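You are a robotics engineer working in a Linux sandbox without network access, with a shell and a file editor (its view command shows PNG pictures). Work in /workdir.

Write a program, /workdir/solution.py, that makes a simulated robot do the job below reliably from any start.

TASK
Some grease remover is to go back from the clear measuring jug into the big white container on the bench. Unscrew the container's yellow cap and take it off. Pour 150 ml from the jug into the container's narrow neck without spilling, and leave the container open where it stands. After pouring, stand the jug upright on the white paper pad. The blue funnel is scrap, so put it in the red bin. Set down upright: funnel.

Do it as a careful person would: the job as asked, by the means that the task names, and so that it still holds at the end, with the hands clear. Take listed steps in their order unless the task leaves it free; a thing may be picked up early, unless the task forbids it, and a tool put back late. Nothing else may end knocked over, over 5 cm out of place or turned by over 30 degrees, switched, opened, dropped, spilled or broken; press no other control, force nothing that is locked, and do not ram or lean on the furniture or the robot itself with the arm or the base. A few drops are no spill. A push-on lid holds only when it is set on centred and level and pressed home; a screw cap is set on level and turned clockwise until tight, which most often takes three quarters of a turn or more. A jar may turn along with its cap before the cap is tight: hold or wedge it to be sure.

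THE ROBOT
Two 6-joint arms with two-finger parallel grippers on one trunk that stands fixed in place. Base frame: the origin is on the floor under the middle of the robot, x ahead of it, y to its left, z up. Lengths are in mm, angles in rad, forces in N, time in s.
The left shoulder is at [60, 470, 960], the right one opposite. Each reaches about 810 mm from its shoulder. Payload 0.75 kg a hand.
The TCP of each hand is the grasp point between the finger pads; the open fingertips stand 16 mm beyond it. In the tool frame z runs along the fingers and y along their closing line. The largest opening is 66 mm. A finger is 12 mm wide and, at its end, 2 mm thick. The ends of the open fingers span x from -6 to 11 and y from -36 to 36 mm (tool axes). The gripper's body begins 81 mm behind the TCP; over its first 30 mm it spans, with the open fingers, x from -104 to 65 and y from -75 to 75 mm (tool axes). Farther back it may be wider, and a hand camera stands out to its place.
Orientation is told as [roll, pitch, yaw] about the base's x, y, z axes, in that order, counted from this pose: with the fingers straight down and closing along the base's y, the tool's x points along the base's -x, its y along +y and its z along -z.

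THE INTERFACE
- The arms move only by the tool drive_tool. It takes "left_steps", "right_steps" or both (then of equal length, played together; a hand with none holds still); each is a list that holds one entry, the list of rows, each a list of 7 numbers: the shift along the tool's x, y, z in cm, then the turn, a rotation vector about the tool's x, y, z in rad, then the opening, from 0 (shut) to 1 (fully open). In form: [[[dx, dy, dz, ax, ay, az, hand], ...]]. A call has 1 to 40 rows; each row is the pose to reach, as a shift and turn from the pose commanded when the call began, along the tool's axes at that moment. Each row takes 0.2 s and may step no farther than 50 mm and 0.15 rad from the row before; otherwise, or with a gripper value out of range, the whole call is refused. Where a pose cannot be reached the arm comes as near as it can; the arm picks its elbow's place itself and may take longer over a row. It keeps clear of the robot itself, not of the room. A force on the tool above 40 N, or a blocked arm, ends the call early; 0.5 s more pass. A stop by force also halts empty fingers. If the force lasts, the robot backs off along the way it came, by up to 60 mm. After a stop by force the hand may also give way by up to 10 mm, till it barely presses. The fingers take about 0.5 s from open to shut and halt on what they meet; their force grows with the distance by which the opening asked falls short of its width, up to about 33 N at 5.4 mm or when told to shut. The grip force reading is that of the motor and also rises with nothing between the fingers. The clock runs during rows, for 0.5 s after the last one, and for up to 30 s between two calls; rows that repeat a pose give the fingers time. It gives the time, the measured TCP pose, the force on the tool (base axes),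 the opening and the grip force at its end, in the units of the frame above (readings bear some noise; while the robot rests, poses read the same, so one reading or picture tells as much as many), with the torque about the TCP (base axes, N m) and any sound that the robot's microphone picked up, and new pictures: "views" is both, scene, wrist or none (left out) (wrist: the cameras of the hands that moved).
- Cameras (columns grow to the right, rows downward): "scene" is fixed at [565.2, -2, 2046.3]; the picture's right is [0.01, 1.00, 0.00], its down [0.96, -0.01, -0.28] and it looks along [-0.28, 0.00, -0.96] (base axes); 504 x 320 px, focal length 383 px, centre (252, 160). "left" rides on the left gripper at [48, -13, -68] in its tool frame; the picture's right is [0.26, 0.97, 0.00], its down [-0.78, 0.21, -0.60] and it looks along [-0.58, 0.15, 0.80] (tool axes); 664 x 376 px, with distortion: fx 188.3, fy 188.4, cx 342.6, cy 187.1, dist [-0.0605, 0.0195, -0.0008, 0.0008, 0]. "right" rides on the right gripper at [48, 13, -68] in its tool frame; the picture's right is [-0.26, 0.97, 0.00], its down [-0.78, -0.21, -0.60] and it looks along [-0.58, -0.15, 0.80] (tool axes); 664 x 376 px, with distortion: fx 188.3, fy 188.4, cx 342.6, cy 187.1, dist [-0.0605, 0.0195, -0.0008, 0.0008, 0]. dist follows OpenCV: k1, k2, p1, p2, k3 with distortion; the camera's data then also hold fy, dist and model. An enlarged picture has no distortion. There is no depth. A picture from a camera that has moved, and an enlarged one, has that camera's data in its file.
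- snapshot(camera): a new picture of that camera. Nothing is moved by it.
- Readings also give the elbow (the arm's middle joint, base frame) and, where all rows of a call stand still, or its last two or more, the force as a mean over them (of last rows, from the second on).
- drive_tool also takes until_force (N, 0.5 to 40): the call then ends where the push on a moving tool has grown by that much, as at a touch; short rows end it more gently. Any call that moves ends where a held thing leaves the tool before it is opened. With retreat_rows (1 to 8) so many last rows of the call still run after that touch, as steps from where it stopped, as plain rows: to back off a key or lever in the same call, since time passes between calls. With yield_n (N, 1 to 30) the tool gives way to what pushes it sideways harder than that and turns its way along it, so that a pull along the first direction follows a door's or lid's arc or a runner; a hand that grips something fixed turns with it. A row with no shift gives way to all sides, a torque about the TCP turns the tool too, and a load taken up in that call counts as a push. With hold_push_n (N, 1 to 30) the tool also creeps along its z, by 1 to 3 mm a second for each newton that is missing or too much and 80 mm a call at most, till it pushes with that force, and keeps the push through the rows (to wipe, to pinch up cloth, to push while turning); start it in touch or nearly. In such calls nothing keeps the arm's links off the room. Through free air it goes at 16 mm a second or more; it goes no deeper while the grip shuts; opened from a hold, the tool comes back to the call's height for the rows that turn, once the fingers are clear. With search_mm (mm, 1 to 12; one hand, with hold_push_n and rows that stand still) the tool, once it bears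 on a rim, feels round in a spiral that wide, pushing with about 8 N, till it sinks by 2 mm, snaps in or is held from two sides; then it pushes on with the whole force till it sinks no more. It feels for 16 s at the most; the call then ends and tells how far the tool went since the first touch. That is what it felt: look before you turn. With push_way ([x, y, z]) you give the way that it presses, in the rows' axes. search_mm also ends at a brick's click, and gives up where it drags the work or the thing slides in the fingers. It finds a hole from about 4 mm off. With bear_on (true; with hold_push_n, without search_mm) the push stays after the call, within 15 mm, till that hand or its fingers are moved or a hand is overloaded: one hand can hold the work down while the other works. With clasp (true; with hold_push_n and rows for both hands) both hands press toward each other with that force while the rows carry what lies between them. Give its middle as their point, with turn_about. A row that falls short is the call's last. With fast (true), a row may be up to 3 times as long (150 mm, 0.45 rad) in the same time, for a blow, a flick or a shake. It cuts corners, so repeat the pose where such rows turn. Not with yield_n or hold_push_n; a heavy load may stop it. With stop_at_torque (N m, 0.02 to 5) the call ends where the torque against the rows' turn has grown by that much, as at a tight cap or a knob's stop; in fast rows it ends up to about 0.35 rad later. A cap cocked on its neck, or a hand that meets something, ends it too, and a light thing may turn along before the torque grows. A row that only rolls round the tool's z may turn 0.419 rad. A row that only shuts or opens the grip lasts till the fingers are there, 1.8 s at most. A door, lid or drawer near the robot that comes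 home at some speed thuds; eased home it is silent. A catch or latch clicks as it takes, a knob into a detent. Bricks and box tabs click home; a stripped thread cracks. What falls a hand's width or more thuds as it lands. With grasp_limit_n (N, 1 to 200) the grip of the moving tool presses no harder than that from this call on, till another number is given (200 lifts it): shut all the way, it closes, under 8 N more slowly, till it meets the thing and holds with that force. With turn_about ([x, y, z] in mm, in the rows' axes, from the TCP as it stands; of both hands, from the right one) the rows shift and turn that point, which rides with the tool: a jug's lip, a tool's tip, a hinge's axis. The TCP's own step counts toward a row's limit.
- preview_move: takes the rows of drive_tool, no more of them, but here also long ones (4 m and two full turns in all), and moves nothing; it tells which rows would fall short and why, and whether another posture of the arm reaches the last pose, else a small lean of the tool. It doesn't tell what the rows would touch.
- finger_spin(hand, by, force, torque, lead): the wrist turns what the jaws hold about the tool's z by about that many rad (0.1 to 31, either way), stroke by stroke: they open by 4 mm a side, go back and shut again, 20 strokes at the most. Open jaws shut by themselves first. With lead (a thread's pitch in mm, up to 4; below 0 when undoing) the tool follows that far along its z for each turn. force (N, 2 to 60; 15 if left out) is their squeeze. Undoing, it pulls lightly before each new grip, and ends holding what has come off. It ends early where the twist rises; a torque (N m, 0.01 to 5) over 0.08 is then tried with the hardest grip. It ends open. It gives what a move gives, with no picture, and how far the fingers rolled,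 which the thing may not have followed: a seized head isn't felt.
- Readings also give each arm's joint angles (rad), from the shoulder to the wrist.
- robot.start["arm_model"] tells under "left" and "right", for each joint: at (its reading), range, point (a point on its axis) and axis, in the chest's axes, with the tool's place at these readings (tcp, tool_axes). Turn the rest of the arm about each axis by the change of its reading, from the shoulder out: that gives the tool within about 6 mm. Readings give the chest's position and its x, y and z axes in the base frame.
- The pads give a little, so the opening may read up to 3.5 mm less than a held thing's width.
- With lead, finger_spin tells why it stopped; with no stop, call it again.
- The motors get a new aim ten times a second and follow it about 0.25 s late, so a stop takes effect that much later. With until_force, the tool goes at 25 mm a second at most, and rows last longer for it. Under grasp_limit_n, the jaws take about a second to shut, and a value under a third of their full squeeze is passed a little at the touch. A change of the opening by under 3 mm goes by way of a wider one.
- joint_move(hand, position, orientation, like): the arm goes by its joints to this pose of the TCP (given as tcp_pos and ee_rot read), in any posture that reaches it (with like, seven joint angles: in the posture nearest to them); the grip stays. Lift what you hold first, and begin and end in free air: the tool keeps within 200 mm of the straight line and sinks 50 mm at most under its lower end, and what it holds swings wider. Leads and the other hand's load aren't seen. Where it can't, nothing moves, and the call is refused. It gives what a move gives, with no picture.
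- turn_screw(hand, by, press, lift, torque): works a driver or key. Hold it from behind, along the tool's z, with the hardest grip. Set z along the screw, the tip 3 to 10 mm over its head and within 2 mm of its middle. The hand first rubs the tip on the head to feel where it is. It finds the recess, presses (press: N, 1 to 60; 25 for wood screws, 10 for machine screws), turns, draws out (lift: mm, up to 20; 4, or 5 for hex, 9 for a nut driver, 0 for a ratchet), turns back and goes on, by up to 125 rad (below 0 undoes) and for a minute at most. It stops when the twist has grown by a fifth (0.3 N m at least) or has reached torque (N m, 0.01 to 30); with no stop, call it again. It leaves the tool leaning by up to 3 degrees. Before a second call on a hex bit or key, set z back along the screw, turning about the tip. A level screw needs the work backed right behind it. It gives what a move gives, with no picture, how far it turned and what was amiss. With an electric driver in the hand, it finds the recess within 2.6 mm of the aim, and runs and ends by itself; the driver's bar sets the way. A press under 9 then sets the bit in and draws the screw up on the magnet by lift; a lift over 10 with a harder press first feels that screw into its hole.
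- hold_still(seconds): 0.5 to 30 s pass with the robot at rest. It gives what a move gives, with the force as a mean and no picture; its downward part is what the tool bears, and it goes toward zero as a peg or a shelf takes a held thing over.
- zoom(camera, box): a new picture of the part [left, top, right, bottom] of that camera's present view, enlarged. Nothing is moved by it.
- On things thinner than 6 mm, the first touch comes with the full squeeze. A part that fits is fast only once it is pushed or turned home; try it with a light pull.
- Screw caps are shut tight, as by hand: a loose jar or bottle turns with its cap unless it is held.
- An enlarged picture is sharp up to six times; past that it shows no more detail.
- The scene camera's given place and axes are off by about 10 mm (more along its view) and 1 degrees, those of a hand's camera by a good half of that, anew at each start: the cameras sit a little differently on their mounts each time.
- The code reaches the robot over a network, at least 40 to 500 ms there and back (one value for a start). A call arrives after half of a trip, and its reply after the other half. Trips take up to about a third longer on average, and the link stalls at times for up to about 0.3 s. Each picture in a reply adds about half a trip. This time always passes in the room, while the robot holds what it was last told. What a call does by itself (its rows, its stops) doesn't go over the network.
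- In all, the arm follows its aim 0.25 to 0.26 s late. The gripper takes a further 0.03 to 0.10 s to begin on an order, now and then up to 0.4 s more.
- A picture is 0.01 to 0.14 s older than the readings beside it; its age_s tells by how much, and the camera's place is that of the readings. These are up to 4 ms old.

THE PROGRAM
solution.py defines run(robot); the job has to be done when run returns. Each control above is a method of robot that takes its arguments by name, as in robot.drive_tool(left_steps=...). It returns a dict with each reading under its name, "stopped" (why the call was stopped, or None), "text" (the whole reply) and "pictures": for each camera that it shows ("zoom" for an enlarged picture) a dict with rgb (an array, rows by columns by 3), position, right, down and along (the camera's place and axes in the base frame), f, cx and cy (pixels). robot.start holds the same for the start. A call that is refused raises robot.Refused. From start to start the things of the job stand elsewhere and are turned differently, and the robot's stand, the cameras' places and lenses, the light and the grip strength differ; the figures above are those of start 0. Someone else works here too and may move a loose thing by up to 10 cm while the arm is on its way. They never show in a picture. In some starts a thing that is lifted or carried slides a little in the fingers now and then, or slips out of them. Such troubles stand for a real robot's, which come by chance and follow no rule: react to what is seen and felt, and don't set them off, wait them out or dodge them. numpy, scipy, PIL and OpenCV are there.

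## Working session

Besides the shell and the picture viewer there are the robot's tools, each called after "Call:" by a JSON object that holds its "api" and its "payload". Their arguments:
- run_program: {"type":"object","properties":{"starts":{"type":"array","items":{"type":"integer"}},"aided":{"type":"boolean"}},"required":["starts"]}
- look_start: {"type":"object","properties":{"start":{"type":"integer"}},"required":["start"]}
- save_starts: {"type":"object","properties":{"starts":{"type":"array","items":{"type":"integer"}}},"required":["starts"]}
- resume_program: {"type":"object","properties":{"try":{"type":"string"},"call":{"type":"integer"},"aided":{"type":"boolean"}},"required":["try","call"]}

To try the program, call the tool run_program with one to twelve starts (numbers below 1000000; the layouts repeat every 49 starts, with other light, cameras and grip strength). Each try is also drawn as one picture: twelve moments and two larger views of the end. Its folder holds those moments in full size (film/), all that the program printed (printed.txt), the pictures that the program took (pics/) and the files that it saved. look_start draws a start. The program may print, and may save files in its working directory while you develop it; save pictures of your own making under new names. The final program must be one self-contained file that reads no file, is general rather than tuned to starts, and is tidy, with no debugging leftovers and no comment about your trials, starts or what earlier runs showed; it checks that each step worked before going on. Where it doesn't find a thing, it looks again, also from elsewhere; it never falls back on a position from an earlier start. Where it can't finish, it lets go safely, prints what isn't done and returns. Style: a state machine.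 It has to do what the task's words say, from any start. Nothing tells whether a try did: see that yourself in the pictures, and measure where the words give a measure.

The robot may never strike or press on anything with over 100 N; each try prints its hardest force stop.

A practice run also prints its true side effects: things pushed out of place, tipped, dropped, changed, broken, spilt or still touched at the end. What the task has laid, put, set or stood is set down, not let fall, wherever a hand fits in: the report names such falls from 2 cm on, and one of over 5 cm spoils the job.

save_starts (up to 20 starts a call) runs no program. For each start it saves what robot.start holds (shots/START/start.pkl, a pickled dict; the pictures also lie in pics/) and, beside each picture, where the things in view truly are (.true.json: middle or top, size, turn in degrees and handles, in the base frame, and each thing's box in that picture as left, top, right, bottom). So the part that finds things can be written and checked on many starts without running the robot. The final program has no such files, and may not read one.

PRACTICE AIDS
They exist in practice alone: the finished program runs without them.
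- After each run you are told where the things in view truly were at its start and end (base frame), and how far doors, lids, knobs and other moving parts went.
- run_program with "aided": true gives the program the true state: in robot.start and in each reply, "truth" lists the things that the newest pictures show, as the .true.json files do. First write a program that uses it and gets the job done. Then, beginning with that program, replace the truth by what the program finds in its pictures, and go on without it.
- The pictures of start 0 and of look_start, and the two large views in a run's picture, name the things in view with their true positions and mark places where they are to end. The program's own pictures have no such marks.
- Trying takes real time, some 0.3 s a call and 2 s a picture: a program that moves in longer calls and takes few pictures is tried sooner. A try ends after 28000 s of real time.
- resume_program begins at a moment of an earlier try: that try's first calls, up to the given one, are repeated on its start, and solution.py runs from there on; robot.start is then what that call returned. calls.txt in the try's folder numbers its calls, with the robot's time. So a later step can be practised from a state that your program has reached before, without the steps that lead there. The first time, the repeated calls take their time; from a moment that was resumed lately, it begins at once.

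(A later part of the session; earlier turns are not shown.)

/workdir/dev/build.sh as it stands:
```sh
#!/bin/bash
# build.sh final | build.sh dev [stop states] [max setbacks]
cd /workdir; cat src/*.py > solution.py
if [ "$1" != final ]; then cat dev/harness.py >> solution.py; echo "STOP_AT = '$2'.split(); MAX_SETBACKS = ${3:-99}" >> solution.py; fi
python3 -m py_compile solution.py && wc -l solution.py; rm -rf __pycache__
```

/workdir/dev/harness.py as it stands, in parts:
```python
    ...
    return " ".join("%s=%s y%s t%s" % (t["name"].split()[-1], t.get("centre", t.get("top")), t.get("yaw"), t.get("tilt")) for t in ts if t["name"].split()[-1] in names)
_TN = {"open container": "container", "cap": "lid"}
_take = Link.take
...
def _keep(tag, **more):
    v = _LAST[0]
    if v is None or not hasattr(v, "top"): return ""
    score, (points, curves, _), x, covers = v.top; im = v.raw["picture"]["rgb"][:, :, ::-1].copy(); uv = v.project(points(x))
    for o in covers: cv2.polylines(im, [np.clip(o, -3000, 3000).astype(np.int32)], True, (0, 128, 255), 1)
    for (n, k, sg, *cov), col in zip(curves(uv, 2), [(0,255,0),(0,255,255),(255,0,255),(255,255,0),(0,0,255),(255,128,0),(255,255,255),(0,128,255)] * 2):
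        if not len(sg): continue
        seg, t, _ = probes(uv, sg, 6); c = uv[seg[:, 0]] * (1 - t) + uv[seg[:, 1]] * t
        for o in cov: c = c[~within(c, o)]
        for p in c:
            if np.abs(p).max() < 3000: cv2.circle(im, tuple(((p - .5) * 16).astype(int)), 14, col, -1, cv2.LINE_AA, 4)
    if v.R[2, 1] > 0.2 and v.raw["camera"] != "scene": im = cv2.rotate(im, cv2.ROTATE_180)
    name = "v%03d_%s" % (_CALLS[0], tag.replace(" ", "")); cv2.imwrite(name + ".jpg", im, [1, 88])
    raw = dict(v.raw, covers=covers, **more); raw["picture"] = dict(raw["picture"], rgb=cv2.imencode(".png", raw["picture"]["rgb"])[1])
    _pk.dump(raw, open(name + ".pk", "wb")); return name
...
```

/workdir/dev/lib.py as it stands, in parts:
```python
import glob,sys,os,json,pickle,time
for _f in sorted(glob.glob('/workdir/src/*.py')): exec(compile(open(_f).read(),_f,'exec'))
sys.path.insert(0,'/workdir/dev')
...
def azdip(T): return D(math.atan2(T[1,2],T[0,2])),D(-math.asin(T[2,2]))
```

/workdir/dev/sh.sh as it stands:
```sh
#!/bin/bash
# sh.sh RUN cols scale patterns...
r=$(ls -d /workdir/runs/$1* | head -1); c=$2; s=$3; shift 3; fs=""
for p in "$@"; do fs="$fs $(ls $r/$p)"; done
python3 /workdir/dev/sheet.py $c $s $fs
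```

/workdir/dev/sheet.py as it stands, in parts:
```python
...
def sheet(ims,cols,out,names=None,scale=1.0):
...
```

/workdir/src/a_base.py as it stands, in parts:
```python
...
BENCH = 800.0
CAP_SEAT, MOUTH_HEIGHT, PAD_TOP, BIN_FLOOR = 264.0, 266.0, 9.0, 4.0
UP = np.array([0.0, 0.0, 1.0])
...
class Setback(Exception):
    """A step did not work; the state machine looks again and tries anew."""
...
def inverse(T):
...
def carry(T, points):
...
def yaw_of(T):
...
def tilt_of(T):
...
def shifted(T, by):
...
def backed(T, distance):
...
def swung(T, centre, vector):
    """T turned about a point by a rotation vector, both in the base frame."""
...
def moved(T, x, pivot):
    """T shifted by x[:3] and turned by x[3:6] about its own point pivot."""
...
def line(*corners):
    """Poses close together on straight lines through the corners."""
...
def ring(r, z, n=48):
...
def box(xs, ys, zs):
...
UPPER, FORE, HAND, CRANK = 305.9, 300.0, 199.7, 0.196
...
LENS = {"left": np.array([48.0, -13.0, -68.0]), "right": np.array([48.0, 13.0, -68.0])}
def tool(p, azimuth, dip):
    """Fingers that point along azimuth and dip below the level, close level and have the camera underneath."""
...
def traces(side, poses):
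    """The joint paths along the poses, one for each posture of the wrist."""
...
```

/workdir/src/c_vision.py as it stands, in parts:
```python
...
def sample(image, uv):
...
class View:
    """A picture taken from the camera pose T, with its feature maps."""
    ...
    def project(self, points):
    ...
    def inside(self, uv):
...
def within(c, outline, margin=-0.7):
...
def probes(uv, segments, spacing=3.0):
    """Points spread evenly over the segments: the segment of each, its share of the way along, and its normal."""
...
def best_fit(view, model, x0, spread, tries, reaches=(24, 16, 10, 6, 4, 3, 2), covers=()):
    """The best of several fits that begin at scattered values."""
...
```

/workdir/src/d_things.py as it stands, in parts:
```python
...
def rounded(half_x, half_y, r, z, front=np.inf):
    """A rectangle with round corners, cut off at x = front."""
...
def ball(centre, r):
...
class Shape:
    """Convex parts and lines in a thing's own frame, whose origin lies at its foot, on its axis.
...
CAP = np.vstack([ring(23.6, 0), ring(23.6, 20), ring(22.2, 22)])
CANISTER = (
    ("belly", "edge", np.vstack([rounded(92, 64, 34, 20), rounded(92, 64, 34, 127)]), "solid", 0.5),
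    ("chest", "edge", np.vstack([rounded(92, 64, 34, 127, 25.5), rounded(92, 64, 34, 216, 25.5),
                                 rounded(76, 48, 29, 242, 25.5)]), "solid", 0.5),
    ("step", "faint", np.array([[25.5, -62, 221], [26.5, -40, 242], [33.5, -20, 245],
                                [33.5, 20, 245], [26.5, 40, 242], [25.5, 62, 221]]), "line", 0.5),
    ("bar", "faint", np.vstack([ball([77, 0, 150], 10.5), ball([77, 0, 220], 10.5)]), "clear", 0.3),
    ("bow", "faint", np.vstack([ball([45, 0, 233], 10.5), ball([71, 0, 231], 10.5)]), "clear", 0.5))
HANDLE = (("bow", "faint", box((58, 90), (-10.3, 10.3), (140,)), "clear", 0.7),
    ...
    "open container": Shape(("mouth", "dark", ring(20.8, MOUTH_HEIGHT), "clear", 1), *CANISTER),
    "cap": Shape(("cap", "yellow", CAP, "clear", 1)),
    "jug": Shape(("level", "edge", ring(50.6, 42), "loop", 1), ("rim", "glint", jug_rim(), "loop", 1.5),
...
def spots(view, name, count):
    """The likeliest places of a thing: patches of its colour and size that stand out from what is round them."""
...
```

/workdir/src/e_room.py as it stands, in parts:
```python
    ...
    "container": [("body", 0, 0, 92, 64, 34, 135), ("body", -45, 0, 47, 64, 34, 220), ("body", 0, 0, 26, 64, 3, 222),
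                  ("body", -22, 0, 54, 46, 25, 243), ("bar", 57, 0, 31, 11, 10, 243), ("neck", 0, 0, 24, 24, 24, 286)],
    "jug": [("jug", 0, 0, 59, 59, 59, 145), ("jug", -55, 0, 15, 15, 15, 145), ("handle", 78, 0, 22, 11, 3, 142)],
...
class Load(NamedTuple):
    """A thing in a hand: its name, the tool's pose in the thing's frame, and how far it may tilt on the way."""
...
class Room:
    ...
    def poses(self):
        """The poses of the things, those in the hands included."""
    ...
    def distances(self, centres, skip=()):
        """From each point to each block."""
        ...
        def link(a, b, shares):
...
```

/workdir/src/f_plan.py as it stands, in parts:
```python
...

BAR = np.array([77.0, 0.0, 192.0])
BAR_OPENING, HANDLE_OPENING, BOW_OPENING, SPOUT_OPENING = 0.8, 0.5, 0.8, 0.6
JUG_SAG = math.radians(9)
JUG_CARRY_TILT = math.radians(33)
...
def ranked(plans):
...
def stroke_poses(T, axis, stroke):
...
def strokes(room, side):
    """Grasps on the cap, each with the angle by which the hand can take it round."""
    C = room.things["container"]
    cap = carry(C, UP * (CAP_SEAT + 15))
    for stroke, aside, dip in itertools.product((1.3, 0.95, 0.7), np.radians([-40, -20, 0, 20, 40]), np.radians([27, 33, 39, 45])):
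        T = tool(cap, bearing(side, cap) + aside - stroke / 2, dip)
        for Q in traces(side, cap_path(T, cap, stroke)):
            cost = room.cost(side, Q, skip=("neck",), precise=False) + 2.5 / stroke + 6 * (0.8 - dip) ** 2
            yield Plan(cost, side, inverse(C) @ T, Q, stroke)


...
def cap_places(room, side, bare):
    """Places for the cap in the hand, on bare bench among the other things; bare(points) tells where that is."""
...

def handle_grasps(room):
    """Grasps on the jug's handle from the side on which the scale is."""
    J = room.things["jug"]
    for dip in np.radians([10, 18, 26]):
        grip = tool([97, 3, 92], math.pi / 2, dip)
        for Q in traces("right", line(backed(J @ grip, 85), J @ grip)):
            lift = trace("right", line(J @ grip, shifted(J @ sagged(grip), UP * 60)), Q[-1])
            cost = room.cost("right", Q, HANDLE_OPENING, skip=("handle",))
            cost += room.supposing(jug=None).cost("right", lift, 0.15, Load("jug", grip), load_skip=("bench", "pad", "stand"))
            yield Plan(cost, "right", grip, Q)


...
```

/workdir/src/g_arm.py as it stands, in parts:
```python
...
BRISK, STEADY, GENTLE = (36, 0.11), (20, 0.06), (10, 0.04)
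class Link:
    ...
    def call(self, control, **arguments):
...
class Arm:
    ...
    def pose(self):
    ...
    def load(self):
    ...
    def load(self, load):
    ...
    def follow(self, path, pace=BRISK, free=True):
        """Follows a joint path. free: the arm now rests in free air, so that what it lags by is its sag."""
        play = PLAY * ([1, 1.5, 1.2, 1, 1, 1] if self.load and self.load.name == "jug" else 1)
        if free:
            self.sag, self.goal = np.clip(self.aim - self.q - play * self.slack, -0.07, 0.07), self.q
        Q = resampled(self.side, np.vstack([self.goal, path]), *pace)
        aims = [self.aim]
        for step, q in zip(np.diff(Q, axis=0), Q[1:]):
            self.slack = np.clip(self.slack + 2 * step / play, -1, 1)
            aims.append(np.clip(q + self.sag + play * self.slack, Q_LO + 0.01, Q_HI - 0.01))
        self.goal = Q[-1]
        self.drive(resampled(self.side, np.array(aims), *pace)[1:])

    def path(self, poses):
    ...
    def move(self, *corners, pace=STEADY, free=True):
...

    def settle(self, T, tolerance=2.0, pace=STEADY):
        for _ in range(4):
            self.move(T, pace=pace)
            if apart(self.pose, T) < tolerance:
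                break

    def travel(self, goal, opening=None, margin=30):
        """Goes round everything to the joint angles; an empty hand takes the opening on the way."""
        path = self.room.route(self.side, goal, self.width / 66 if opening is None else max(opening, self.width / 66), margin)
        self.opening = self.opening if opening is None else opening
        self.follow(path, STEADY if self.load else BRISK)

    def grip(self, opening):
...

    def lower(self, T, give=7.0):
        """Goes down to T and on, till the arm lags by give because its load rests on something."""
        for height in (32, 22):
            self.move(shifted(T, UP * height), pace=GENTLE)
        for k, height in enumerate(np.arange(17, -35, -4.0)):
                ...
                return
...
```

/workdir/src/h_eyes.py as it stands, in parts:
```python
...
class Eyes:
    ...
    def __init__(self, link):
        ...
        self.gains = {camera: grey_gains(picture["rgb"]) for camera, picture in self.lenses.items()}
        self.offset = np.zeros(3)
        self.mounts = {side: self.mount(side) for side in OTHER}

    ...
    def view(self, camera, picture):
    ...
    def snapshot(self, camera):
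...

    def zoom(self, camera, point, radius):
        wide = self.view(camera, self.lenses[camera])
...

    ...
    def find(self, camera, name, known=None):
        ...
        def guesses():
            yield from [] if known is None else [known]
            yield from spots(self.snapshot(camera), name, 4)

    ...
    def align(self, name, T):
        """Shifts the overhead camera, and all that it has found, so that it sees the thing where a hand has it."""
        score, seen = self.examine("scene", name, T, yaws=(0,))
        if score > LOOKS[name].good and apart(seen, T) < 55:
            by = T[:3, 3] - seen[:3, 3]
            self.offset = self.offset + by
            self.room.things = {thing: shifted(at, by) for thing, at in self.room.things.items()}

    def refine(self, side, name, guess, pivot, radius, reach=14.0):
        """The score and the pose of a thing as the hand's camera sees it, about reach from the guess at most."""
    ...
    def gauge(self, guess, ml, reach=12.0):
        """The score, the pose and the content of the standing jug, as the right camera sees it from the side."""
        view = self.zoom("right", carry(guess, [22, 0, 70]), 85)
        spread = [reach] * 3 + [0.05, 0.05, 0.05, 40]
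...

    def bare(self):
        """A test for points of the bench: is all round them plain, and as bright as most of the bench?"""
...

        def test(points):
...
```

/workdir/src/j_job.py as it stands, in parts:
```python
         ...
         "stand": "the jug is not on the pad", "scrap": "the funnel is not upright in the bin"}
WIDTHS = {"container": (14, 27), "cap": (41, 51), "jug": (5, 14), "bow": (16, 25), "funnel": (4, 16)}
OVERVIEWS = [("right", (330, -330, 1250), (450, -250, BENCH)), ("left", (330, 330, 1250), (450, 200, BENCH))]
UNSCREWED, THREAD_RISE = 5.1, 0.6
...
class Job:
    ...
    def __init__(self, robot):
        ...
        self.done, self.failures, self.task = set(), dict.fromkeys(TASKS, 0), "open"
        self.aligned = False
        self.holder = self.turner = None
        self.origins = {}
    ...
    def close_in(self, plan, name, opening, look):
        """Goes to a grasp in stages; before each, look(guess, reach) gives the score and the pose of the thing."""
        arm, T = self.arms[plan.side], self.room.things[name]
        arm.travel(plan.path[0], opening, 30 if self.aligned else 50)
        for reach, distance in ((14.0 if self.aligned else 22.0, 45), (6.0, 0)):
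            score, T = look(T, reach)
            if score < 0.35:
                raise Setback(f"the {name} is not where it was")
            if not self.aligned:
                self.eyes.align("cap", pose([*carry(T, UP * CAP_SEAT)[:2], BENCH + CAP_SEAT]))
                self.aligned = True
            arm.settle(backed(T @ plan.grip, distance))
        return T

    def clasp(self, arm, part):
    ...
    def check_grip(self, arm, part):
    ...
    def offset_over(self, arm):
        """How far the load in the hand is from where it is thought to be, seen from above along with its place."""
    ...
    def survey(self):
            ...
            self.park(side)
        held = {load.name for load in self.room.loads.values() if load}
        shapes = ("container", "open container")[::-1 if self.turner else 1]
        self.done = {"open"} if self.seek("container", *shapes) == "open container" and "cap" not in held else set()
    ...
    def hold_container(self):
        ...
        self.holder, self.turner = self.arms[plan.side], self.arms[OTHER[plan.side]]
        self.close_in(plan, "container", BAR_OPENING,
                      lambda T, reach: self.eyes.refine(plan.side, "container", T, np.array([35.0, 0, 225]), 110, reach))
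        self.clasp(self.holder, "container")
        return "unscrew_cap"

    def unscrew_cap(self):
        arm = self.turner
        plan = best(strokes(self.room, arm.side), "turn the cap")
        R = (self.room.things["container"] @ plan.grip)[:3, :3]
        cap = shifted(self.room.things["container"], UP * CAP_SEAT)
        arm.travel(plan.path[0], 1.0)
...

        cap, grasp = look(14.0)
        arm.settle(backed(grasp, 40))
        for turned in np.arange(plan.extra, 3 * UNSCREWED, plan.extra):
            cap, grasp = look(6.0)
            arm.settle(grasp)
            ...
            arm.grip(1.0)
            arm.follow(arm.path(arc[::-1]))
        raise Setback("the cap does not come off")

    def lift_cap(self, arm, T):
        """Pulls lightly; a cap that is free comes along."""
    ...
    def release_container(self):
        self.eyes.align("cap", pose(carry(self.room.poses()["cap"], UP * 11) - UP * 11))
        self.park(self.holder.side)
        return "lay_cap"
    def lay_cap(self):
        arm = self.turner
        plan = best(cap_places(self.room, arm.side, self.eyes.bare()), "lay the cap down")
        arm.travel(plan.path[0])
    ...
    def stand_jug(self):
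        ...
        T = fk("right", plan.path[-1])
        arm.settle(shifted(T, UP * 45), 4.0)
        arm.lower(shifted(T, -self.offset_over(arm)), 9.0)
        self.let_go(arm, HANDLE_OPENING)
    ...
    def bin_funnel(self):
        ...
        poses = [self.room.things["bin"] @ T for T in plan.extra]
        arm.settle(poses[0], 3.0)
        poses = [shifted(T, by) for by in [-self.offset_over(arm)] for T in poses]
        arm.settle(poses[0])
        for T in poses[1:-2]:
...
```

View /workdir/pics/sheet.png

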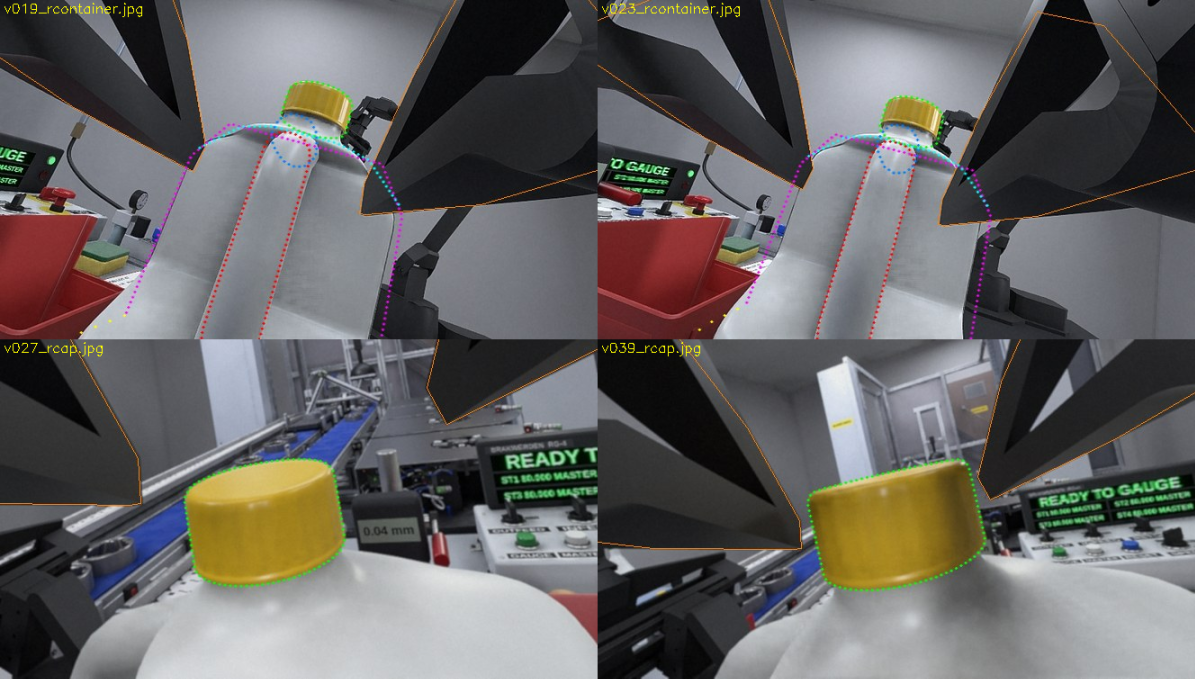

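```bash
cd /workdir; cat >> dev/lib.py <<'EOF'
def PK(pat):
    f=sorted(glob.glob('/workdir/runs/'+pat))[0]; d=pickle.load(open(f,'rb')); d['picture']['rgb']=cv2.imdecode(d['picture']['rgb'],1); d['file']=f
    return View(d['picture'],d['T'],d['gains']),d
def overlay(v,d,model,x,covers=()):
    points,curves,_=model; im=d['picture']['rgb'][:,:,::-1].copy(); uv=v.project(points(x))
    for (n,k,sg,*cov),col in zip(curves(uv,2),[(0,255,0),(0,255,255),(255,0,255),(255,255,0),(0,0,255),(255,128,0),(255,255,255),(0,128,255)]*2):
        if not len(sg): continue
        seg,t,_=probes(uv,sg,6); c=uv[seg[:,0]]*(1-t)+uv[seg[:,1]]*t
        for o in list(cov)+list(covers): c=c[~within(c,o)]
        for p in c:
            if np.abs(p).max()<3000: cv2.circle(im,tuple(((p-.5)*16).astype(int)),14,col,-1,cv2.LINE_AA,4)
    return cv2.rotate(im,cv2.ROTATE_180) if v.R[2,1]>.2 and d['camera']!='scene' else im
def state(pat):
    f=sorted(glob.glob('/workdir/runs/'+pat))[0]
    class U(pickle.Unpickler):
        def persistent_load(s,i): return None if i=='robot' else globals()[i]
    h=open(f,'rb'); pickle.load(h); return U(h).load()[2]
def picture(pat):
    f=sorted(glob.glob('/workdir/runs/'+pat+'.json'))[-1]; d=json.load(open(f)); d['rgb']=cv2.imread(f[:-4]+'png')[:,:,::-1].copy(); return d
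def _dd(T): return "(%.0f %.0f %.0f y%.0f t%.1f)" % (*T[:3, 3], math.degrees(yaw_of(T)), math.degrees(tilt_of(T)))
EOF
cat > /tmp/t.py <<'EOF'
exec(open('/workdir/dev/lib.py').read())
ims=[]
def shp(r,bx,hw):
    return Shape(("cap","yellow",CAP+UP*CAP_SEAT,"clear",1),
      ("sides","edge",np.vstack([box((25.5,),(-hw,hw),(140,216))])[[0,2,3,1]][:2],"line",.5),("sides2","edge",box((25.5,),(hw,),(140,216)),"line",.5),
      ("bar","faint",np.vstack([ball([bx,0,130],r),ball([bx,0,222],r)]),"clear",1))
pv=np.array([35.,0,225])
for f in ('022*/v019*.pk','022*/v023*.pk'):
    v,d=PK(f); s=shp(12,77,64)
    m=(lambda x:carry(moved(d['guess'],x,pv),shp(x[6],x[7],x[8]).points),s.curves,s.weights)
    q,x=best_fit(v,m,[0]*6+[12,77,64],[20,20,20,.05,.05,.05,2,0,0],40,(40,24,16,10,6,4,3,2),d['covers']); print(q,x.round(2),_dd(moved(d['guess'],x,pv))); ims.append(overlay(v,d,m,x))
j=state('022*/state_*lay_cap.pkl'); pic=picture('022*/pics/*_zoom'); j.eyes.zoom=lambda *a: j.eyes.view('scene',pic)
test=j.eyes.bare(); sp=box(np.arange(260,560,25),np.arange(-400,420,25),(800,)); ok=test(sp); v=j.eyes.view('scene',pic); im=pic['rgb'][:,:,::-1].copy()
free=j.room.distances(sp+UP*2,("bench",)).min(1)
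for p,o,fr in zip(v.project(sp),ok,free): cv2.circle(im,tuple(p.astype(int)),2,((0,255,0) if fr>42 else (255,0,0)) if o else (0,0,255),-1)
ims.append(im); sheet(ims,2,'/workdir/pics/sheet.png',None,.9)
print({k:_dd(T) for k,T in j.room.things.items()}); print([round(p.cost,1) for p in ranked(cap_places(j.room,'right',lambda p:np.ones(len(p),bool)))][:5])
EOF
python3 /tmp/t.py
```

```text
0.7397002892951078 [ 0.41 24.65 -3.53  0.   -0.06  0.   12.08 77.   64.  ] (340 49 797 y91 t3.3)
0.7894479606404351 [ 1.29 -4.82  0.2  -0.06 -0.04  0.03 11.97 77.   64.  ] (343 55 798 y91 t4.0)
{'container': '(308 51 800 y90 t0.0)', 'jug': '(310 -227 800 y-90 t0.0)', 'pad': '(528 -292 800 y86 t0.0)', 'funnel': '(345 338 800 y155 t0.0)', 'bin': '(469 17 800 y1 t0.0)'}
[np.float64(1.4), np.float64(1.4), np.float64(1.6), np.float64(1.7), np.float64(1.8)]
```

View /workdir/pics/sheet.png

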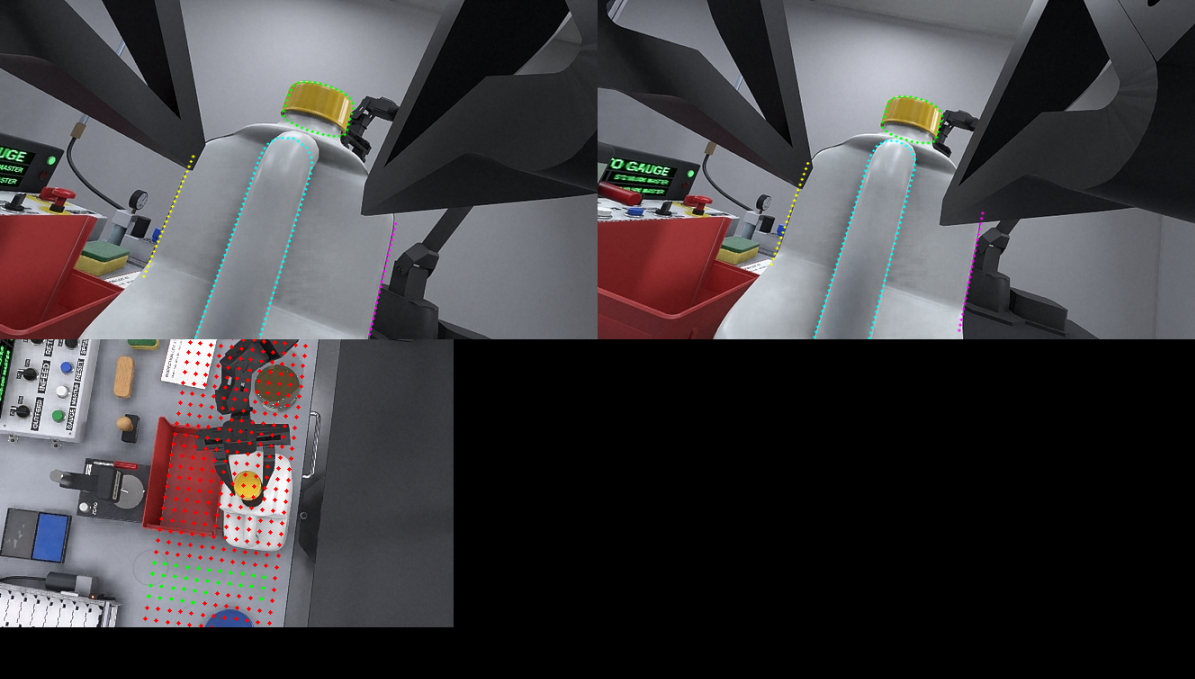

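```bash
cd /workdir; cat > dev/ed.py <<'EOF'
import glob
def sub(old,new,n=1):
    hits=[f for f in sorted(glob.glob('/workdir/src/*.py'))+['/workdir/dev/harness.py'] if old in open(f).read()]
    assert len(hits)==1 and (n==0 or open(hits[0]).read().count(old)==n), (hits,old)
    s=open(hits[0]).read(); open(hits[0],'w').write(s.replace(old,new))
def between(start,end,new):
    hits=[f for f in sorted(glob.glob('/workdir/src/*.py')) if start in open(f).read()]
    assert len(hits)==1,(hits,start)
    s=open(hits[0]).read(); i=s.index(start); j=s.index(end,i+len(start)) if end else len(s); open(hits[0],'w').write(s[:i]+new+s[j:])
EOF
cat > /tmp/e.py <<'EOF'
exec(open('/workdir/dev/ed.py').read())
sub('ball([77, 0, 150], 10.5), ball([77, 0, 220], 10.5)]), "clear", 0.3)','ball([77, 0, 140], 12), ball([77, 0, 222], 12)]), "clear", 0.3)')
sub('ball([45, 0, 233], 10.5), ball([71, 0, 231], 10.5)','ball([45, 0, 232], 11.5), ball([71, 0, 230], 11.5)')
sub('''    "cap": Shape(''','''    "container's end": Shape(("cap", "yellow", CAP + UP * CAP_SEAT, "clear", 1), *CANISTER[:2], (*CANISTER[3][:4], 1)),
    "cap": Shape(''')
sub('self.eyes.refine(plan.side, "container", T, np.array([35.0, 0, 225]), 110, reach)','''self.eyes.refine(plan.side, "container's end", T, np.array([50.0, 0, 215]), 100, reach)''')
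sub('"container": (14, 27)','"container": (17, 29)')
sub('("bar", 57, 0, 31, 11, 10, 243)','("bar", 57, 0, 32, 12, 10, 243)')
between('    def bare(self):',None,'''    def bare(self, points):
        """For points of the bench: was all round them plain, and as bright as most of it, in the last overview?"""
        view = self.view("scene", self.overview)
        uv = view.project(points[:, None] + np.vstack([ring(r, 0, 16) for r in (8, 20, 32, 44)]))
        colours = np.log(sample(cv2.blur(view.image, (2, 2)), uv) + 25)
        level = np.median(colours, axis=(1, 2))
        return (np.ptp(colours, axis=1).max(1) < 0.25) & view.inside(uv).all(1) & (level > np.percentile(level, 75) - 0.35)
''')
sub('''        self.offset = np.zeros(3)
''','''        self.overview = self.lenses["scene"]
        self.offset, self.findings = np.zeros(3), 0
''')
sub('''    def zoom(self, camera''','''    def look_over(self):
        self.overview = self.link.call("snapshot", camera="scene")["pictures"]["scene"]

    def zoom(self, camera''')
sub('spots(self.snapshot(camera), name, 4)','spots(self.view(camera, self.overview) if camera == "scene" else self.snapshot(camera), name, 4)')
sub('''        held = {load.name for load in self.room.loads.values() if load}
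''','''        self.eyes.look_over()
        held = {load.name for load in self.room.loads.values() if load}
''')
sub('self.eyes.bare()','self.eyes.bare')
sub('so that it sees the thing where a hand has it."""','toward where the hands find things."""')
sub('''            by = T[:3, 3] - seen[:3, 3]
''','''            self.findings += 1
            by = (T[:3, 3] - seen[:3, 3]) / (self.findings + 0.2)
''')
sub('arm.follow(arm.path(arc[::-1]))','arm.follow(arm.path(arc[::-1]), free=False)')
sub('self.slack + 2 * step / play','self.slack + 1.5 * step / play')
sub('''tolerance=2.0, pace=STEADY):
        for _ in range(4):''','''tolerance=2.5, pace=STEADY):
        for _ in range(3):''')
sub('''        self.aligned = False
''','')
sub('30 if self.aligned else 50','30 if self.eyes.findings else 50')
sub('''        for reach, distance in ((14.0 if self.aligned else 22.0, 45), (6.0, 0)):
''','''        for reach, distance in ((18.0, 45), (6.0, 0)):
''')
sub('''            if not self.aligned:
                self.eyes.align("cap", pose([*carry(T, UP * CAP_SEAT)[:2], BENCH + CAP_SEAT]))
                self.aligned = True
''','')
sub('''        self.close_in(plan, "container", BAR_OPENING,
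                      lambda''','''        C = self.close_in(plan, "container", BAR_OPENING,
                          lambda''')
sub('''        self.clasp(self.holder, "container")
''','''        self.clasp(self.holder, "container")
        self.eyes.align("cap", pose([*carry(C, UP * CAP_SEAT)[:2], BENCH + CAP_SEAT]))
''')
sub('''        self.eyes.align("cap", pose(carry(self.room.poses()["cap"], UP * 11) - UP * 11))
''','')
sub('''        arm.settle(backed(grasp, 40))
''','''        arm.settle(backed(grasp, 40))
        self.eyes.align("cap", pose([*cap[:2, 3], BENCH + CAP_SEAT]))
''')
sub('_TN = {"open container": "container",','_TN = {"open container": "container", "container\'s end": "container",')
sub('tag.replace(" ", "")','tag.replace(" ", "").replace("\'", "")')
EOF
python3 /tmp/e.py; dev/build.sh dev "" 0
cat > dev/lg.sh <<'EOF'
#!/bin/bash
# lg.sh RUN from_call [to_call] [grep -v pattern]
r=$(ls -d /workdir/runs/$1* | head -1)
awk -v a=${2:-0} -v b=${3:-9999} '{n=substr($2,2)+0; if(n>=a&&n<=b) print}' $r/log.txt | grep -v -E "${4:-^$}" | sed -E 's/ +/ /g; s/\[ /[/g; s/v[0-9]{3}_[a-z]+ //; s/\.0\b//g' | cut -c1-170
EOF
chmod +x dev/lg.sh
```

```text
1846 solution.py
```

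Call:
{"api": "run_program", "payload": {"starts": [2], "aided": true}}

```text
start 2: the program ran to its end; ended at 168 s after 91 calls; force stops 0; side effects: none; picture: runs/023_start2/film.png
truly, at the start (base frame, mm): grease remover container middle [309.0, 50.0, 941.0], turned 90.0 degrees; measuring jug middle [309.0, -240.0, 872.0], turned -90.0 degrees; inspection pad middle [522.0, -287.0, 804.0], turned -95.0 degrees; funnel middle [337.0, 340.0, 862.0], turned 154.0 degrees; reject bin top [464.0, 10.0, 804.0], turned 0.0 degrees; steel ring middle [607.0, 490.0, 893.0], turned -20.0 degrees; air valve middle [592.0, -450.0, 860.0], turned to 0.0 degrees (shut 0.0, open 90.0); lid middle [309.0, 50.0, 1075.0], turned 90.0 degrees
truly, at the end (base frame, mm): grease remover container middle [320.0, 49.0, 941.0], turned 95.0 degrees; measuring jug middle [309.0, -240.0, 872.0], turned -90.0 degrees; inspection pad middle [522.0, -287.0, 804.0], turned -95.0 degrees; funnel middle [337.0, 340.0, 862.0], turned 154.0 degrees; reject bin top [464.0, 10.0, 804.0], turned 0.0 degrees; lid middle [393.0, -405.0, 811.0], turned 48.0 degrees; tool drawer middle [403.0, -130.0, 687.0], slid to 0.0 (shut 0.0, open 360.0); air valve middle [592.0, -450.0, 860.0], turned to 0.0 degrees (shut 0.0, open 90.0); sponge middle [634.0, -335.0, 816.0]; reject bin middle [464.0, 10.0, 862.0], turned 0.0 degrees; nail brush middle [659.0, -210.0, 817.0], turned -88.0 degrees
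truly, parts that move: air valve turns from 0 (shut) to 90 (open) degrees: 0 at the start, 0 to 0 on the way, 0 at the end; height gauge lever turns from 0 (shut) to 60 (open) degrees: -0 at the start, -0 to -0 on the way, -0 at the end; gauge platen slides from 0 (shut) to 55 (open) mm: -0 at the start, -0 to -0 on the way, -0 at the end; height gauge zero button slides from 0 (shut) to 4 (open) mm: -0 at the start, -0 to -0 on the way, -0 at the end; tool drawer slides from 0 (shut) to 360 (open) mm: 0 at the start, 0 to 0 on the way, 0 at the end; emergency stop button slides from 0 (shut) to 8 (open) mm: 0 at the start, 0 to 0 on the way, 0 at the end; belt speed dial turns from 0 (shut) to 120 (open) degrees: 60 at the start, 60 to 60 on the way, 60 at the end; reset button slides from 0 (shut) to 4 (open) mm: -0 at the start, -0 to -0 on the way, -0 at the end
#91 take_jug: the jug is not where it was
Not done: 150 ml are not poured
Not done: the jug is not on the pad
Not done: the funnel is not upright in the bin
Poured 0 ml
ml None 371.83148202434035 real 346
```

```bash
cd /workdir; dev/lg.sh 023 55 | tail -150
```

```text
 104.4 #55 grip right [318. 53. 1077.] err [-0. 0.5 -6.2] 0.8deg w 66 F [4.7, 5.4, 3.8] bend 1.13
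 108.4 #56 mv right [317. 52. 1083.] err [-0.6 0.1 0. ] 0.2deg w 66 F [-5.2, -18.9, -6.3] bend 1.10
 108.4 #57 refine right cap 0.91 d [0.73 0.57 0.64] (319 53 1068 y-0 t2.3) lid=[319, 49, 1078] y2 t0
 109.5 #58 mv right [319. 52. 1083.] err [0.6 -0.2 -0.2] 0.2deg w 66 F [-6.3, -19, -5.9] bend 1.10
 110.8 #59 grip right [318. 53. 1084.] err [-0.1 0.8 0.4] 0.3deg w 45.9 F [-3.8, -7.1, 0.6] bend 1.09
 116 #60 mv right [319. 53. 1085.] err [0.1 -0. 0.7] 0.3deg w 45.9 F [-15.7, -16.7, -7.4] bend 1.12
 117.2 #61 mv right [324. 51. 1105.] err [5.4 -1.6 -0.7] 0.8deg w 45.9 F [-9.8, -12.4, -7.5] bend 1.04
 118.8 #62 mv right [319. 43. 1125.] err [1. 2.3 -6.1] 0.5deg w 45.9 F [1.2, 4, -7.1] bend 1.01
 118.8 #62 STATE release_container cpu 15 real 258
 120.2 #63 grip left [329. 120. 997.] err [0.5 -3.2 -2.4] 0.5deg w 44.6 F [-0.7, 0.6, -1.1] bend 1.97
 121.6 #64 mv left [324. 182. 1024.] err [-1.8 3.1 -1.3] 0.2deg w 44.6 F [11.3, -7.2, -2.5] bend 2.04
 128.9 #66 mv left [250. 627. 1157.] err [2. -1.5 2.8] 1.4deg w 44.6 F [1, -0.8, -8] bend 1.50
 128.9 #66 STATE lay_cap cpu 15 real 276
 128.9 #66 plan lay the cap down right 1.6
 135.8 #67 mv right [386. -399. 893.] err [2.6 1.2 6.5] 2.1deg w 45.9 F [1.9, -0.3, 6.5] bend 2.05
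 137.4 #68 mv right [385. -402. 849.] err [0.8 -2.2 0.6] 0.4deg w 45.9 F [3.5, -1.7, 6.7] bend 2.06
 138.4 #69 mv right [383. -398. 838.] err [-0.9 2.1 -0.3] 0.8deg w 45.9 F [3.7, -1.6, 6.1] bend 2.06
 139.2 #70 mv right [385. -400. 834.] err [1.3 0.1 0.3] 0.6deg w 45.9 F [3.4, -0.9, 5.8] bend 2.07
 139.9 #71 mv right [385. -400. 829.] err [0.8 -0.1 -0.3] 0.4deg w 45.9 F [2.9, -0.8, 6.4] bend 2.07
 140.7 #72 mv right [385. -400. 825.] err [0.8 -0.2 -0.7] 0.5deg w 45.9 F [3.4, -1.2, 5.5] bend 2.07
 141.5 #73 mv right [385. -400. 821.] err [1. -0.4 -0.2] 0.5deg w 45.9 F [2.1, -0.5, 7] bend 2.07
 142.3 #74 mv right [384. -400. 818.] err [0.3 -0.1 0.2] 0.5deg w 45.9 F [4.7, -1.2, 6.4] bend 2.07
 143.1 #75 mv right [384. -401. 816.] err [0.5 -0.5 2.5] 0.5deg w 45.9 F [-1.4, -2, 15] bend 2.07
 143.8 #76 mv right [385. -401. 816.] err [0.8 -0.9 6.5] 0.7deg w 45.9 F [-6.4, -5, 26.1] bend 2.07
 144.6 #77 mv right [384. -401. 816.] err [0.5 -0.6 10. ] 0.8deg w 45.9 F [-10.7, -8.5, 33.7] bend 2.08
 146 #78 grip right [393. -403. 817.] err [9.1 -3.2 11.4] 3.0deg w 65.3 F [0.1, -5.5, 27.4] bend 2.07
 146 #78 STATE survey cpu 15 real 305
 147.6 #79 mv right [376. -438. 867.] err [-8. 2.5 -14.3] 3.3deg w 66 F [-1.4, 2.3, -9.7] bend 2.04
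 152.8 #80 mv right [246. -628. 1155.] err [-2.1 0.4 0.1] 0.6deg w 66 F [2.6, -0.1, -9.1] bend 1.51
 152.8 #82 examine scene open container (319 43 800 y90 t0) -> 0.64 (329 42 800 y96 t0) container=[320, 49, 941] y95 t0
 152.8 #83 examine scene jug (321 -236 800 y-90 t0) -> 0.84 (321 -236 800 y-90 t0) jug=[309, -240, 872] y-90 t0
 152.8 #84 examine scene pad (539 -301 800 y86 t0) -> 1.00 (539 -301 800 y86 t0) pad=[522, -287, 804] y-95 t0
 152.8 #85 examine scene funnel (356 329 800 y155 t0) -> 0.94 (356 329 800 y155 t0) funnel=[337, 340, 862] y154 t0
 152.8 #86 examine scene bin (480 8 800 y1 t0) -> 0.63 (479 8 800 y0 t0) bin=[464, 10, 804] y0 tNone
 152.8 #88 examine scene cap (384 -403 800 y45 t0) -> 1.00 (409 -421 800 y44 t0) lid=[393, -405, 811] y48 t0
 152.8 #88 STATE choose cpu 20 real 328
 152.8 #88 STATE take_jug cpu 20 real 328
 168.1 #90 mv right [243. -329. 921.] err [-0.1 4.3 3.1] 1.3deg w 33 F [-2.6, 10.4, -9.1] bend 2.68
 168.1 #91 gauge 0.24 ml 371.8 d [8.81 -42.8 5.6 ] (311 -274 809 y-91 t16.7) jug=[309, -240, 872] y-90 t0
 168.1 #91 SETBACK the jug is not where it was
```

```bash
cd /workdir; dev/lg.sh 023 16 36; dev/sh.sh 023 2 0.9 'v0[12]*rcontainer*jpg' 'v091*jpg'; cp runs/023*/pics/$(ls runs/023*/pics | grep png | tail -1) /tmp/last.png;  python3 dev/sheet.py 2 0.9 runs/023*/v0[12]*rcontainer*jpg runs/023*/v091*jpg /tmp/last.png
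```

```text
 25.4 #16 mv left [328. 164. 1013.] err [0.8 -0.5 1.3] 0.2deg w 53.1 F [-10.6, 6.8, 0.1] bend 2.04
 25.4 #17 refine left container's end 0.53 d [-0.22 -0.72 3.96] (341 65 801 y91 t6.3) container=[309, 50, 941] y90 t0
 27.1 #18 mv left [328. 124. 998.] err [0.5 -0. -1.4] 0.3deg w 53.1 F [-8.4, 7.7, -0.4] bend 1.98
 28.5 #19 grip left [328. 122. 997.] err [0. -1.6 -1.8] 0.5deg w 20.8 F [-12.4, 7.5, 1.1] bend 1.98
 28.5 #20 examine scene cap (325 40 1064 y0 t0) -> 1.00 (327 25 1064 y-1 t0) lid=[311, 50, 1075] y89 t0
 28.5 #20 align [-1.46 12.47 0. ]
 28.5 #20 STATE unscrew_cap cpu 13 real 56
 28.5 #20 plan turn the cap right 3.2
 34.1 #21 mv right [271. 3. 1125.] err [-3.8 2.7 -4.5] 1.2deg w 66 F [-2.8, -15.6, -5.7] bend 1.27
 34.1 #22 refine right cap 0.94 d [-14.16 17.25 4. ] (311 53 1068 y90 t1.7) lid=[311, 50, 1075] y89 t0
 35.8 #23 mv right [286. 36. 1107.] err [0.6 0.4 -1.3] 0.3deg w 66 F [-5.4, -18.2, -5.8] bend 1.15
 35.8 #24 examine scene cap (311 53 1064 y0 t0) -> 1.00 (326 38 1064 y-2 t0) lid=[311, 50, 1075] y89 t0
 35.8 #24 align [-8.07 19.52 0. ]
 35.8 #25 refine right cap 0.94 d [-0.18 -1.52 -0.9 ] (311 52 1067 y-0 t1.9) lid=[311, 50, 1075] y89 t0
 37.4 #26 mv right [314. 51. 1083.] err [2.5 -0.6 1.2] 0.3deg w 66 F [-7, -18, -6.4] bend 1.11
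 38.2 #27 mv right [310. 54. 1079.] err [-1.3 2.3 -3.6] 0.3deg w 66 F [2.2, 9, 5.7] bend 1.12
 39 #28 mv right [310. 50. 1076.] err [-1.2 -1.1 -6.6] 1.4deg w 66 F [-1.8, -4.8, -7.5] bend 1.12
 40.4 #29 grip right [308. 52. 1078.] err [-2.8 0.4 -4.6] 1.1deg w 45.9 F [0, 2.7, -0.7] bend 1.12
 45.5 #30 mv right [313. 48. 1073.] err [2.4 -3.7 -10.1] 1.8deg w 45.5 F [-12.3, -19, -14.3] bend 1.17
 47.8 #31 grip right [313. 49. 1073.] err [2.3 -3. -9.3] 1.4deg w 65.7 F [7.3, 9, 5.6] bend 1.17
 51.8 #32 mv right [309. 50. 1088.] err [-2.1 -1.8 5.6] 0.4deg w 65.7 F [-4.1, -19.1, -7] bend 1.12
 51.8 #33 refine right cap 0.94 d [5.09 -0.57 0.44] (316 51 1068 y-0 t2.3) lid=[316, 48, 1076] y141 t0
 52.8 #34 mv right [317. 51. 1081.] err [0.6 0.4 -1.9] 0.4deg w 65.7 F [-6.6, -17, -4.9] bend 1.11
 54.7 #35 grip right [316. 53. 1080.] err [-0.1 2. -2.3] 0.6deg w 45.5 F [-3.9, -2.1, 3.2] bend 1.11
 59.9 #36 mv right [315. 52. 1074.] err [-1.2 1.2 -8.6] 1.1deg w 45.5 F [-17.4, -17.7, -12.2] bend 1.14
```

View /workdir/pics/sheet.png

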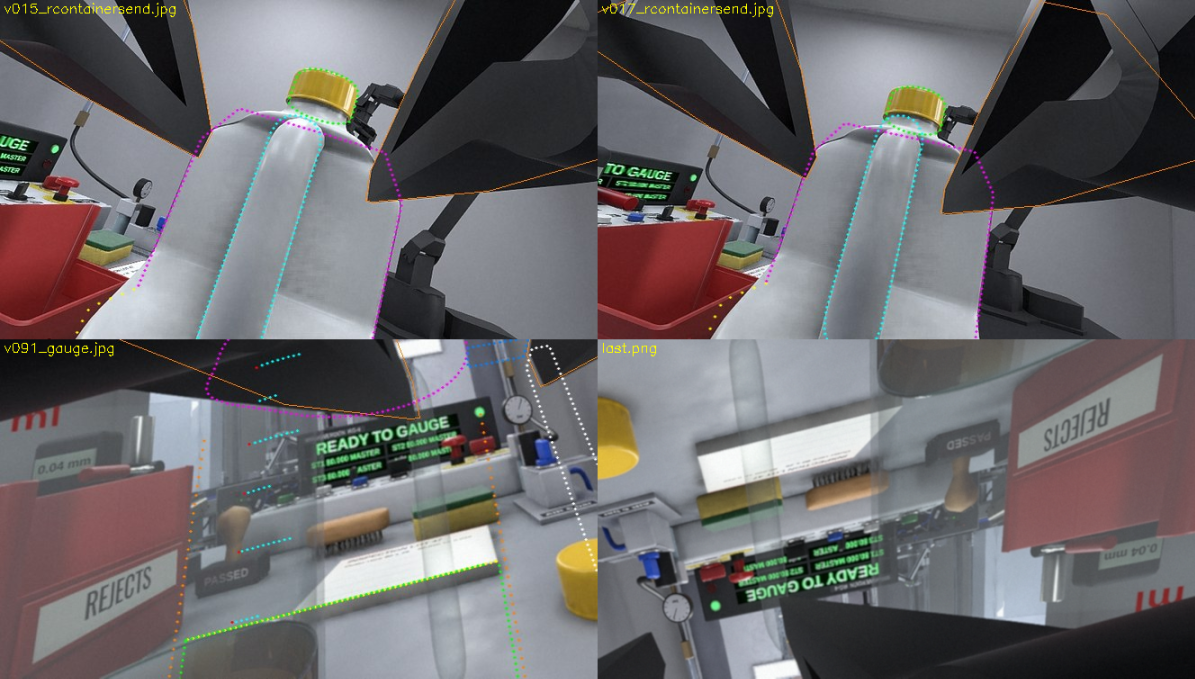

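```bash
cd /workdir; cat > /tmp/t.py <<'EOF'
exec(open('/workdir/dev/lib.py').read())
ims=[]
def shp(g):
    z1,w2,z2,w3,z3=g
    return Shape(("cap","yellow",CAP+UP*CAP_SEAT,"clear",1),CANISTER[0],
      ("chest","edge",np.vstack([rounded(92,64,34,127,25.5),rounded(92,64,34,z1,25.5),rounded(w2+28,w2,30,z2,25.5),rounded(w3+28,w3,20,z3,25.5)]),"solid",1),(*CANISTER[3][:4],1))
pv=np.array([50.,0,215]); g=np.array([216,52,230,25,243.])
for f in ('022*/v019*.pk','022*/v023*.pk','023*/v015*.pk','023*/v017*.pk'):
    v,d=PK(f); s=shp(g)
    m=(lambda x:carry(moved(d['guess'],x,pv),shp(x[6:]).points),s.curves,s.weights)
    q,x=best_fit(v,m,[0]*6+list(g),[20,20,20,.05,.05,.05,3,5,0,8,3],30,(40,24,16,10,6,4,3,2),d['covers']); print(round(q,2),x.round(2),_dd(moved(d['guess'],x,pv))); ims.append(overlay(v,d,m,x))
sheet(ims[:2],2,'/workdir/pics/sheet.png',None,.9)
EOF
python3 /tmp/t.py
```

```text
0.62 [  0.99  25.71  -4.88  -0.01  -0.06   0.   214.1   55.52 230.    40.62 235.59] (341 46 796 y91 t3.4)
0.66 [  1.3   -5.37  -0.73  -0.06  -0.04   0.03 216.24  52.69 230.    29.24 246.52] (343 55 798 y91 t3.9)
0.63 [  1.02  25.62  -5.34  -0.02  -0.06   0.   214.55  54.25 230.    42.82 235.91] (341 45 796 y91 t3.5)
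0.67 [ -0.     3.97  -3.06  -0.03  -0.01   0.01 217.16  52.95 230.    28.19 247.89] (342 55 797 y91 t3.9)
```

```bash
cd /workdir; cat > /tmp/e.py <<'EOF'
exec(open('/workdir/dev/ed.py').read())
sub('rounded(76, 48, 29, 242, 25.5)]), "solid", 0.5)','rounded(81, 53, 30, 230, 25.5), rounded(58, 30, 20, 244, 25.5)]), "solid", 0.5)')
between('    def settle(self','    def travel(','''    def settle(self, T):
        """Goes to T. The wrist alone, which sticks least, takes out what is left across the fingers' direction."""
        for _ in range(3):
            self.move(T)
            miss = carry(inverse(self.pose), T[:3, 3])
            if abs(miss[2]) < 3.5 and np.linalg.norm(miss) < 8:
                break
        for _ in range(2):
            across = np.cross(self.pose[:3, 2], T[:3, 3] - self.pose[:3, 3])
            if np.linalg.norm(across) > 2.5:
                self.move(swung(self.pose, backed(self.pose, HAND)[:3, 3], across / HAND), pace=GENTLE)

''')
between('    def lower(self',None,'''    def lower(self, T):
        """Goes down toward T and on, till the arm falls behind and pushes because its load rests on something."""
        def lag_and_push(height, free):
            self.move(shifted(T, UP * height), pace=GENTLE, free=free)
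            return np.array([self.pose[2, 3] - T[2, 3] - height, self.link.readings[self.side + "_ft_force"][2]])

        lag_and_push(40, True)
        idle = lag_and_push(30, True)
        for height in range(26, -36, -4):
            lag, push = lag_and_push(height, False) - idle
            if lag > 8 or (lag > 1.5 and push > 5):
                return
        raise Setback("nothing bears the load")
''')
sub('arm.settle(shifted(T, UP * 45), 4.0)','arm.settle(shifted(T, UP * 50))')
sub('-self.offset_over(arm)), 9.0)','-self.offset_over(arm)))')
sub('arm.settle(poses[0], 3.0)','arm.settle(poses[0])')
between('        cap, grasp = look(14.0)','        raise Setback("the cap does not come off")','''        cap = look(14.0)
        arm.settle(backed(pose(cap + UP * CAP_GRIP, R), 40))
        self.eyes.align("cap", pose([*cap[:2], BENCH + CAP_SEAT]))
        drift = np.zeros(3)
        for turned in np.arange(plan.extra, 3 * UNSCREWED, plan.extra):
            cap = look(6.0)
            grasp = pose(cap + UP * CAP_GRIP, R)
            arm.settle(grasp)
            self.clasp(arm, "cap")
            self.check_grip(self.holder, "container")
            arc = stroke_poses(grasp, cap, plan.extra)
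            arc = [shifted(T, t * (drift + UP * THREAD_RISE * plan.extra)) for T, t in zip(arc, np.linspace(0, 1, len(arc)))]
            arm.follow(arm.path(arc), (20, 0.08), free=False)
            self.check_grip(arm, "cap")
            if turned >= UNSCREWED and self.lift_cap(arm, arc[-1]):
                arm.load = Load("cap", shifted(grasp, -cap), 1.2)
                return "release_container"
            arm.grip(1.0)
            at_end = look(6.0) if turned == plan.extra else None
            arm.follow(arm.path(arc[::-1]), free=False)
            if at_end is not None:
                drift = at_end - look(6.0)
''')
between('        cap = shifted(self.room.things["container"], UP * CAP_SEAT)','        cap = look(14.0)','''        cap = carry(self.room.things["container"], UP * CAP_SEAT)
        arm.travel(plan.path[0], 1.0)

        def look(reach):
            score, T = self.eyes.refine(arm.side, "cap", pose(cap), UP * 11, 45 + reach, reach)
            if score < 0.5:
                raise Setback("the cap is not where it was")
            return carry(T, UP * 11) - UP * 11

''')
sub('''    def unscrew_cap(self):
''','''    def unscrew_cap(self):
        """Turns the cap stroke by stroke. The arm's readings are off by another amount at each end of a stroke: the drift."""
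''')
sub('UP * (CAP_SEAT + 15))','UP * (CAP_SEAT + CAP_GRIP))')
sub('BAR = np.array([77.0, 0.0, 192.0])\n','BAR = np.array([77.0, 0.0, 192.0])\nCAP_GRIP = 16.0\n')
sub('''        for Q in traces("right", line(backed(J @ grip, 85), J @ grip)):
''','''        for Q in traces("right", line(peek(J @ grip), backed(J @ grip, 75), J @ grip)):
''')
sub('''def handle_grasps(room):''','''def peek(T):
    """A pose behind a level grasp, pitched down so that the camera has the whole jug in view."""
    T = shifted(backed(T, 80), UP * 25)
    return swung(T, backed(T, 90)[:3, 3], T[:3, 1] * (0.75 + math.asin(T[2, 2])))


def handle_grasps(room):''')
sub('''            arm.settle(backed(T @ plan.grip, distance))
''','''            if distance:
                arm.move(backed(T @ plan.grip, 75))
            arm.settle(backed(T @ plan.grip, distance))
''')
sub('view = self.zoom("right", carry(guess, [22, 0, 70]), 85)','view = self.zoom("right", carry(guess, [22, 0, 70]), 90 + 2 * reach)')
EOF
python3 /tmp/e.py; dev/build.sh dev "" 0; python3 - <<'EOF'
exec(open('/workdir/dev/lib.py').read())
T=tool([300,-300,892],0,.3); print(azdip(peek(T)), peek(T)[:3,3], carry(peek(T),LENS['right']))
EOF
```

```text
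1871 solution.py
(0, 43) [ 203.44479505 -300.          905.89094673] [ 120.97129148 -287.          917.12131671]
```

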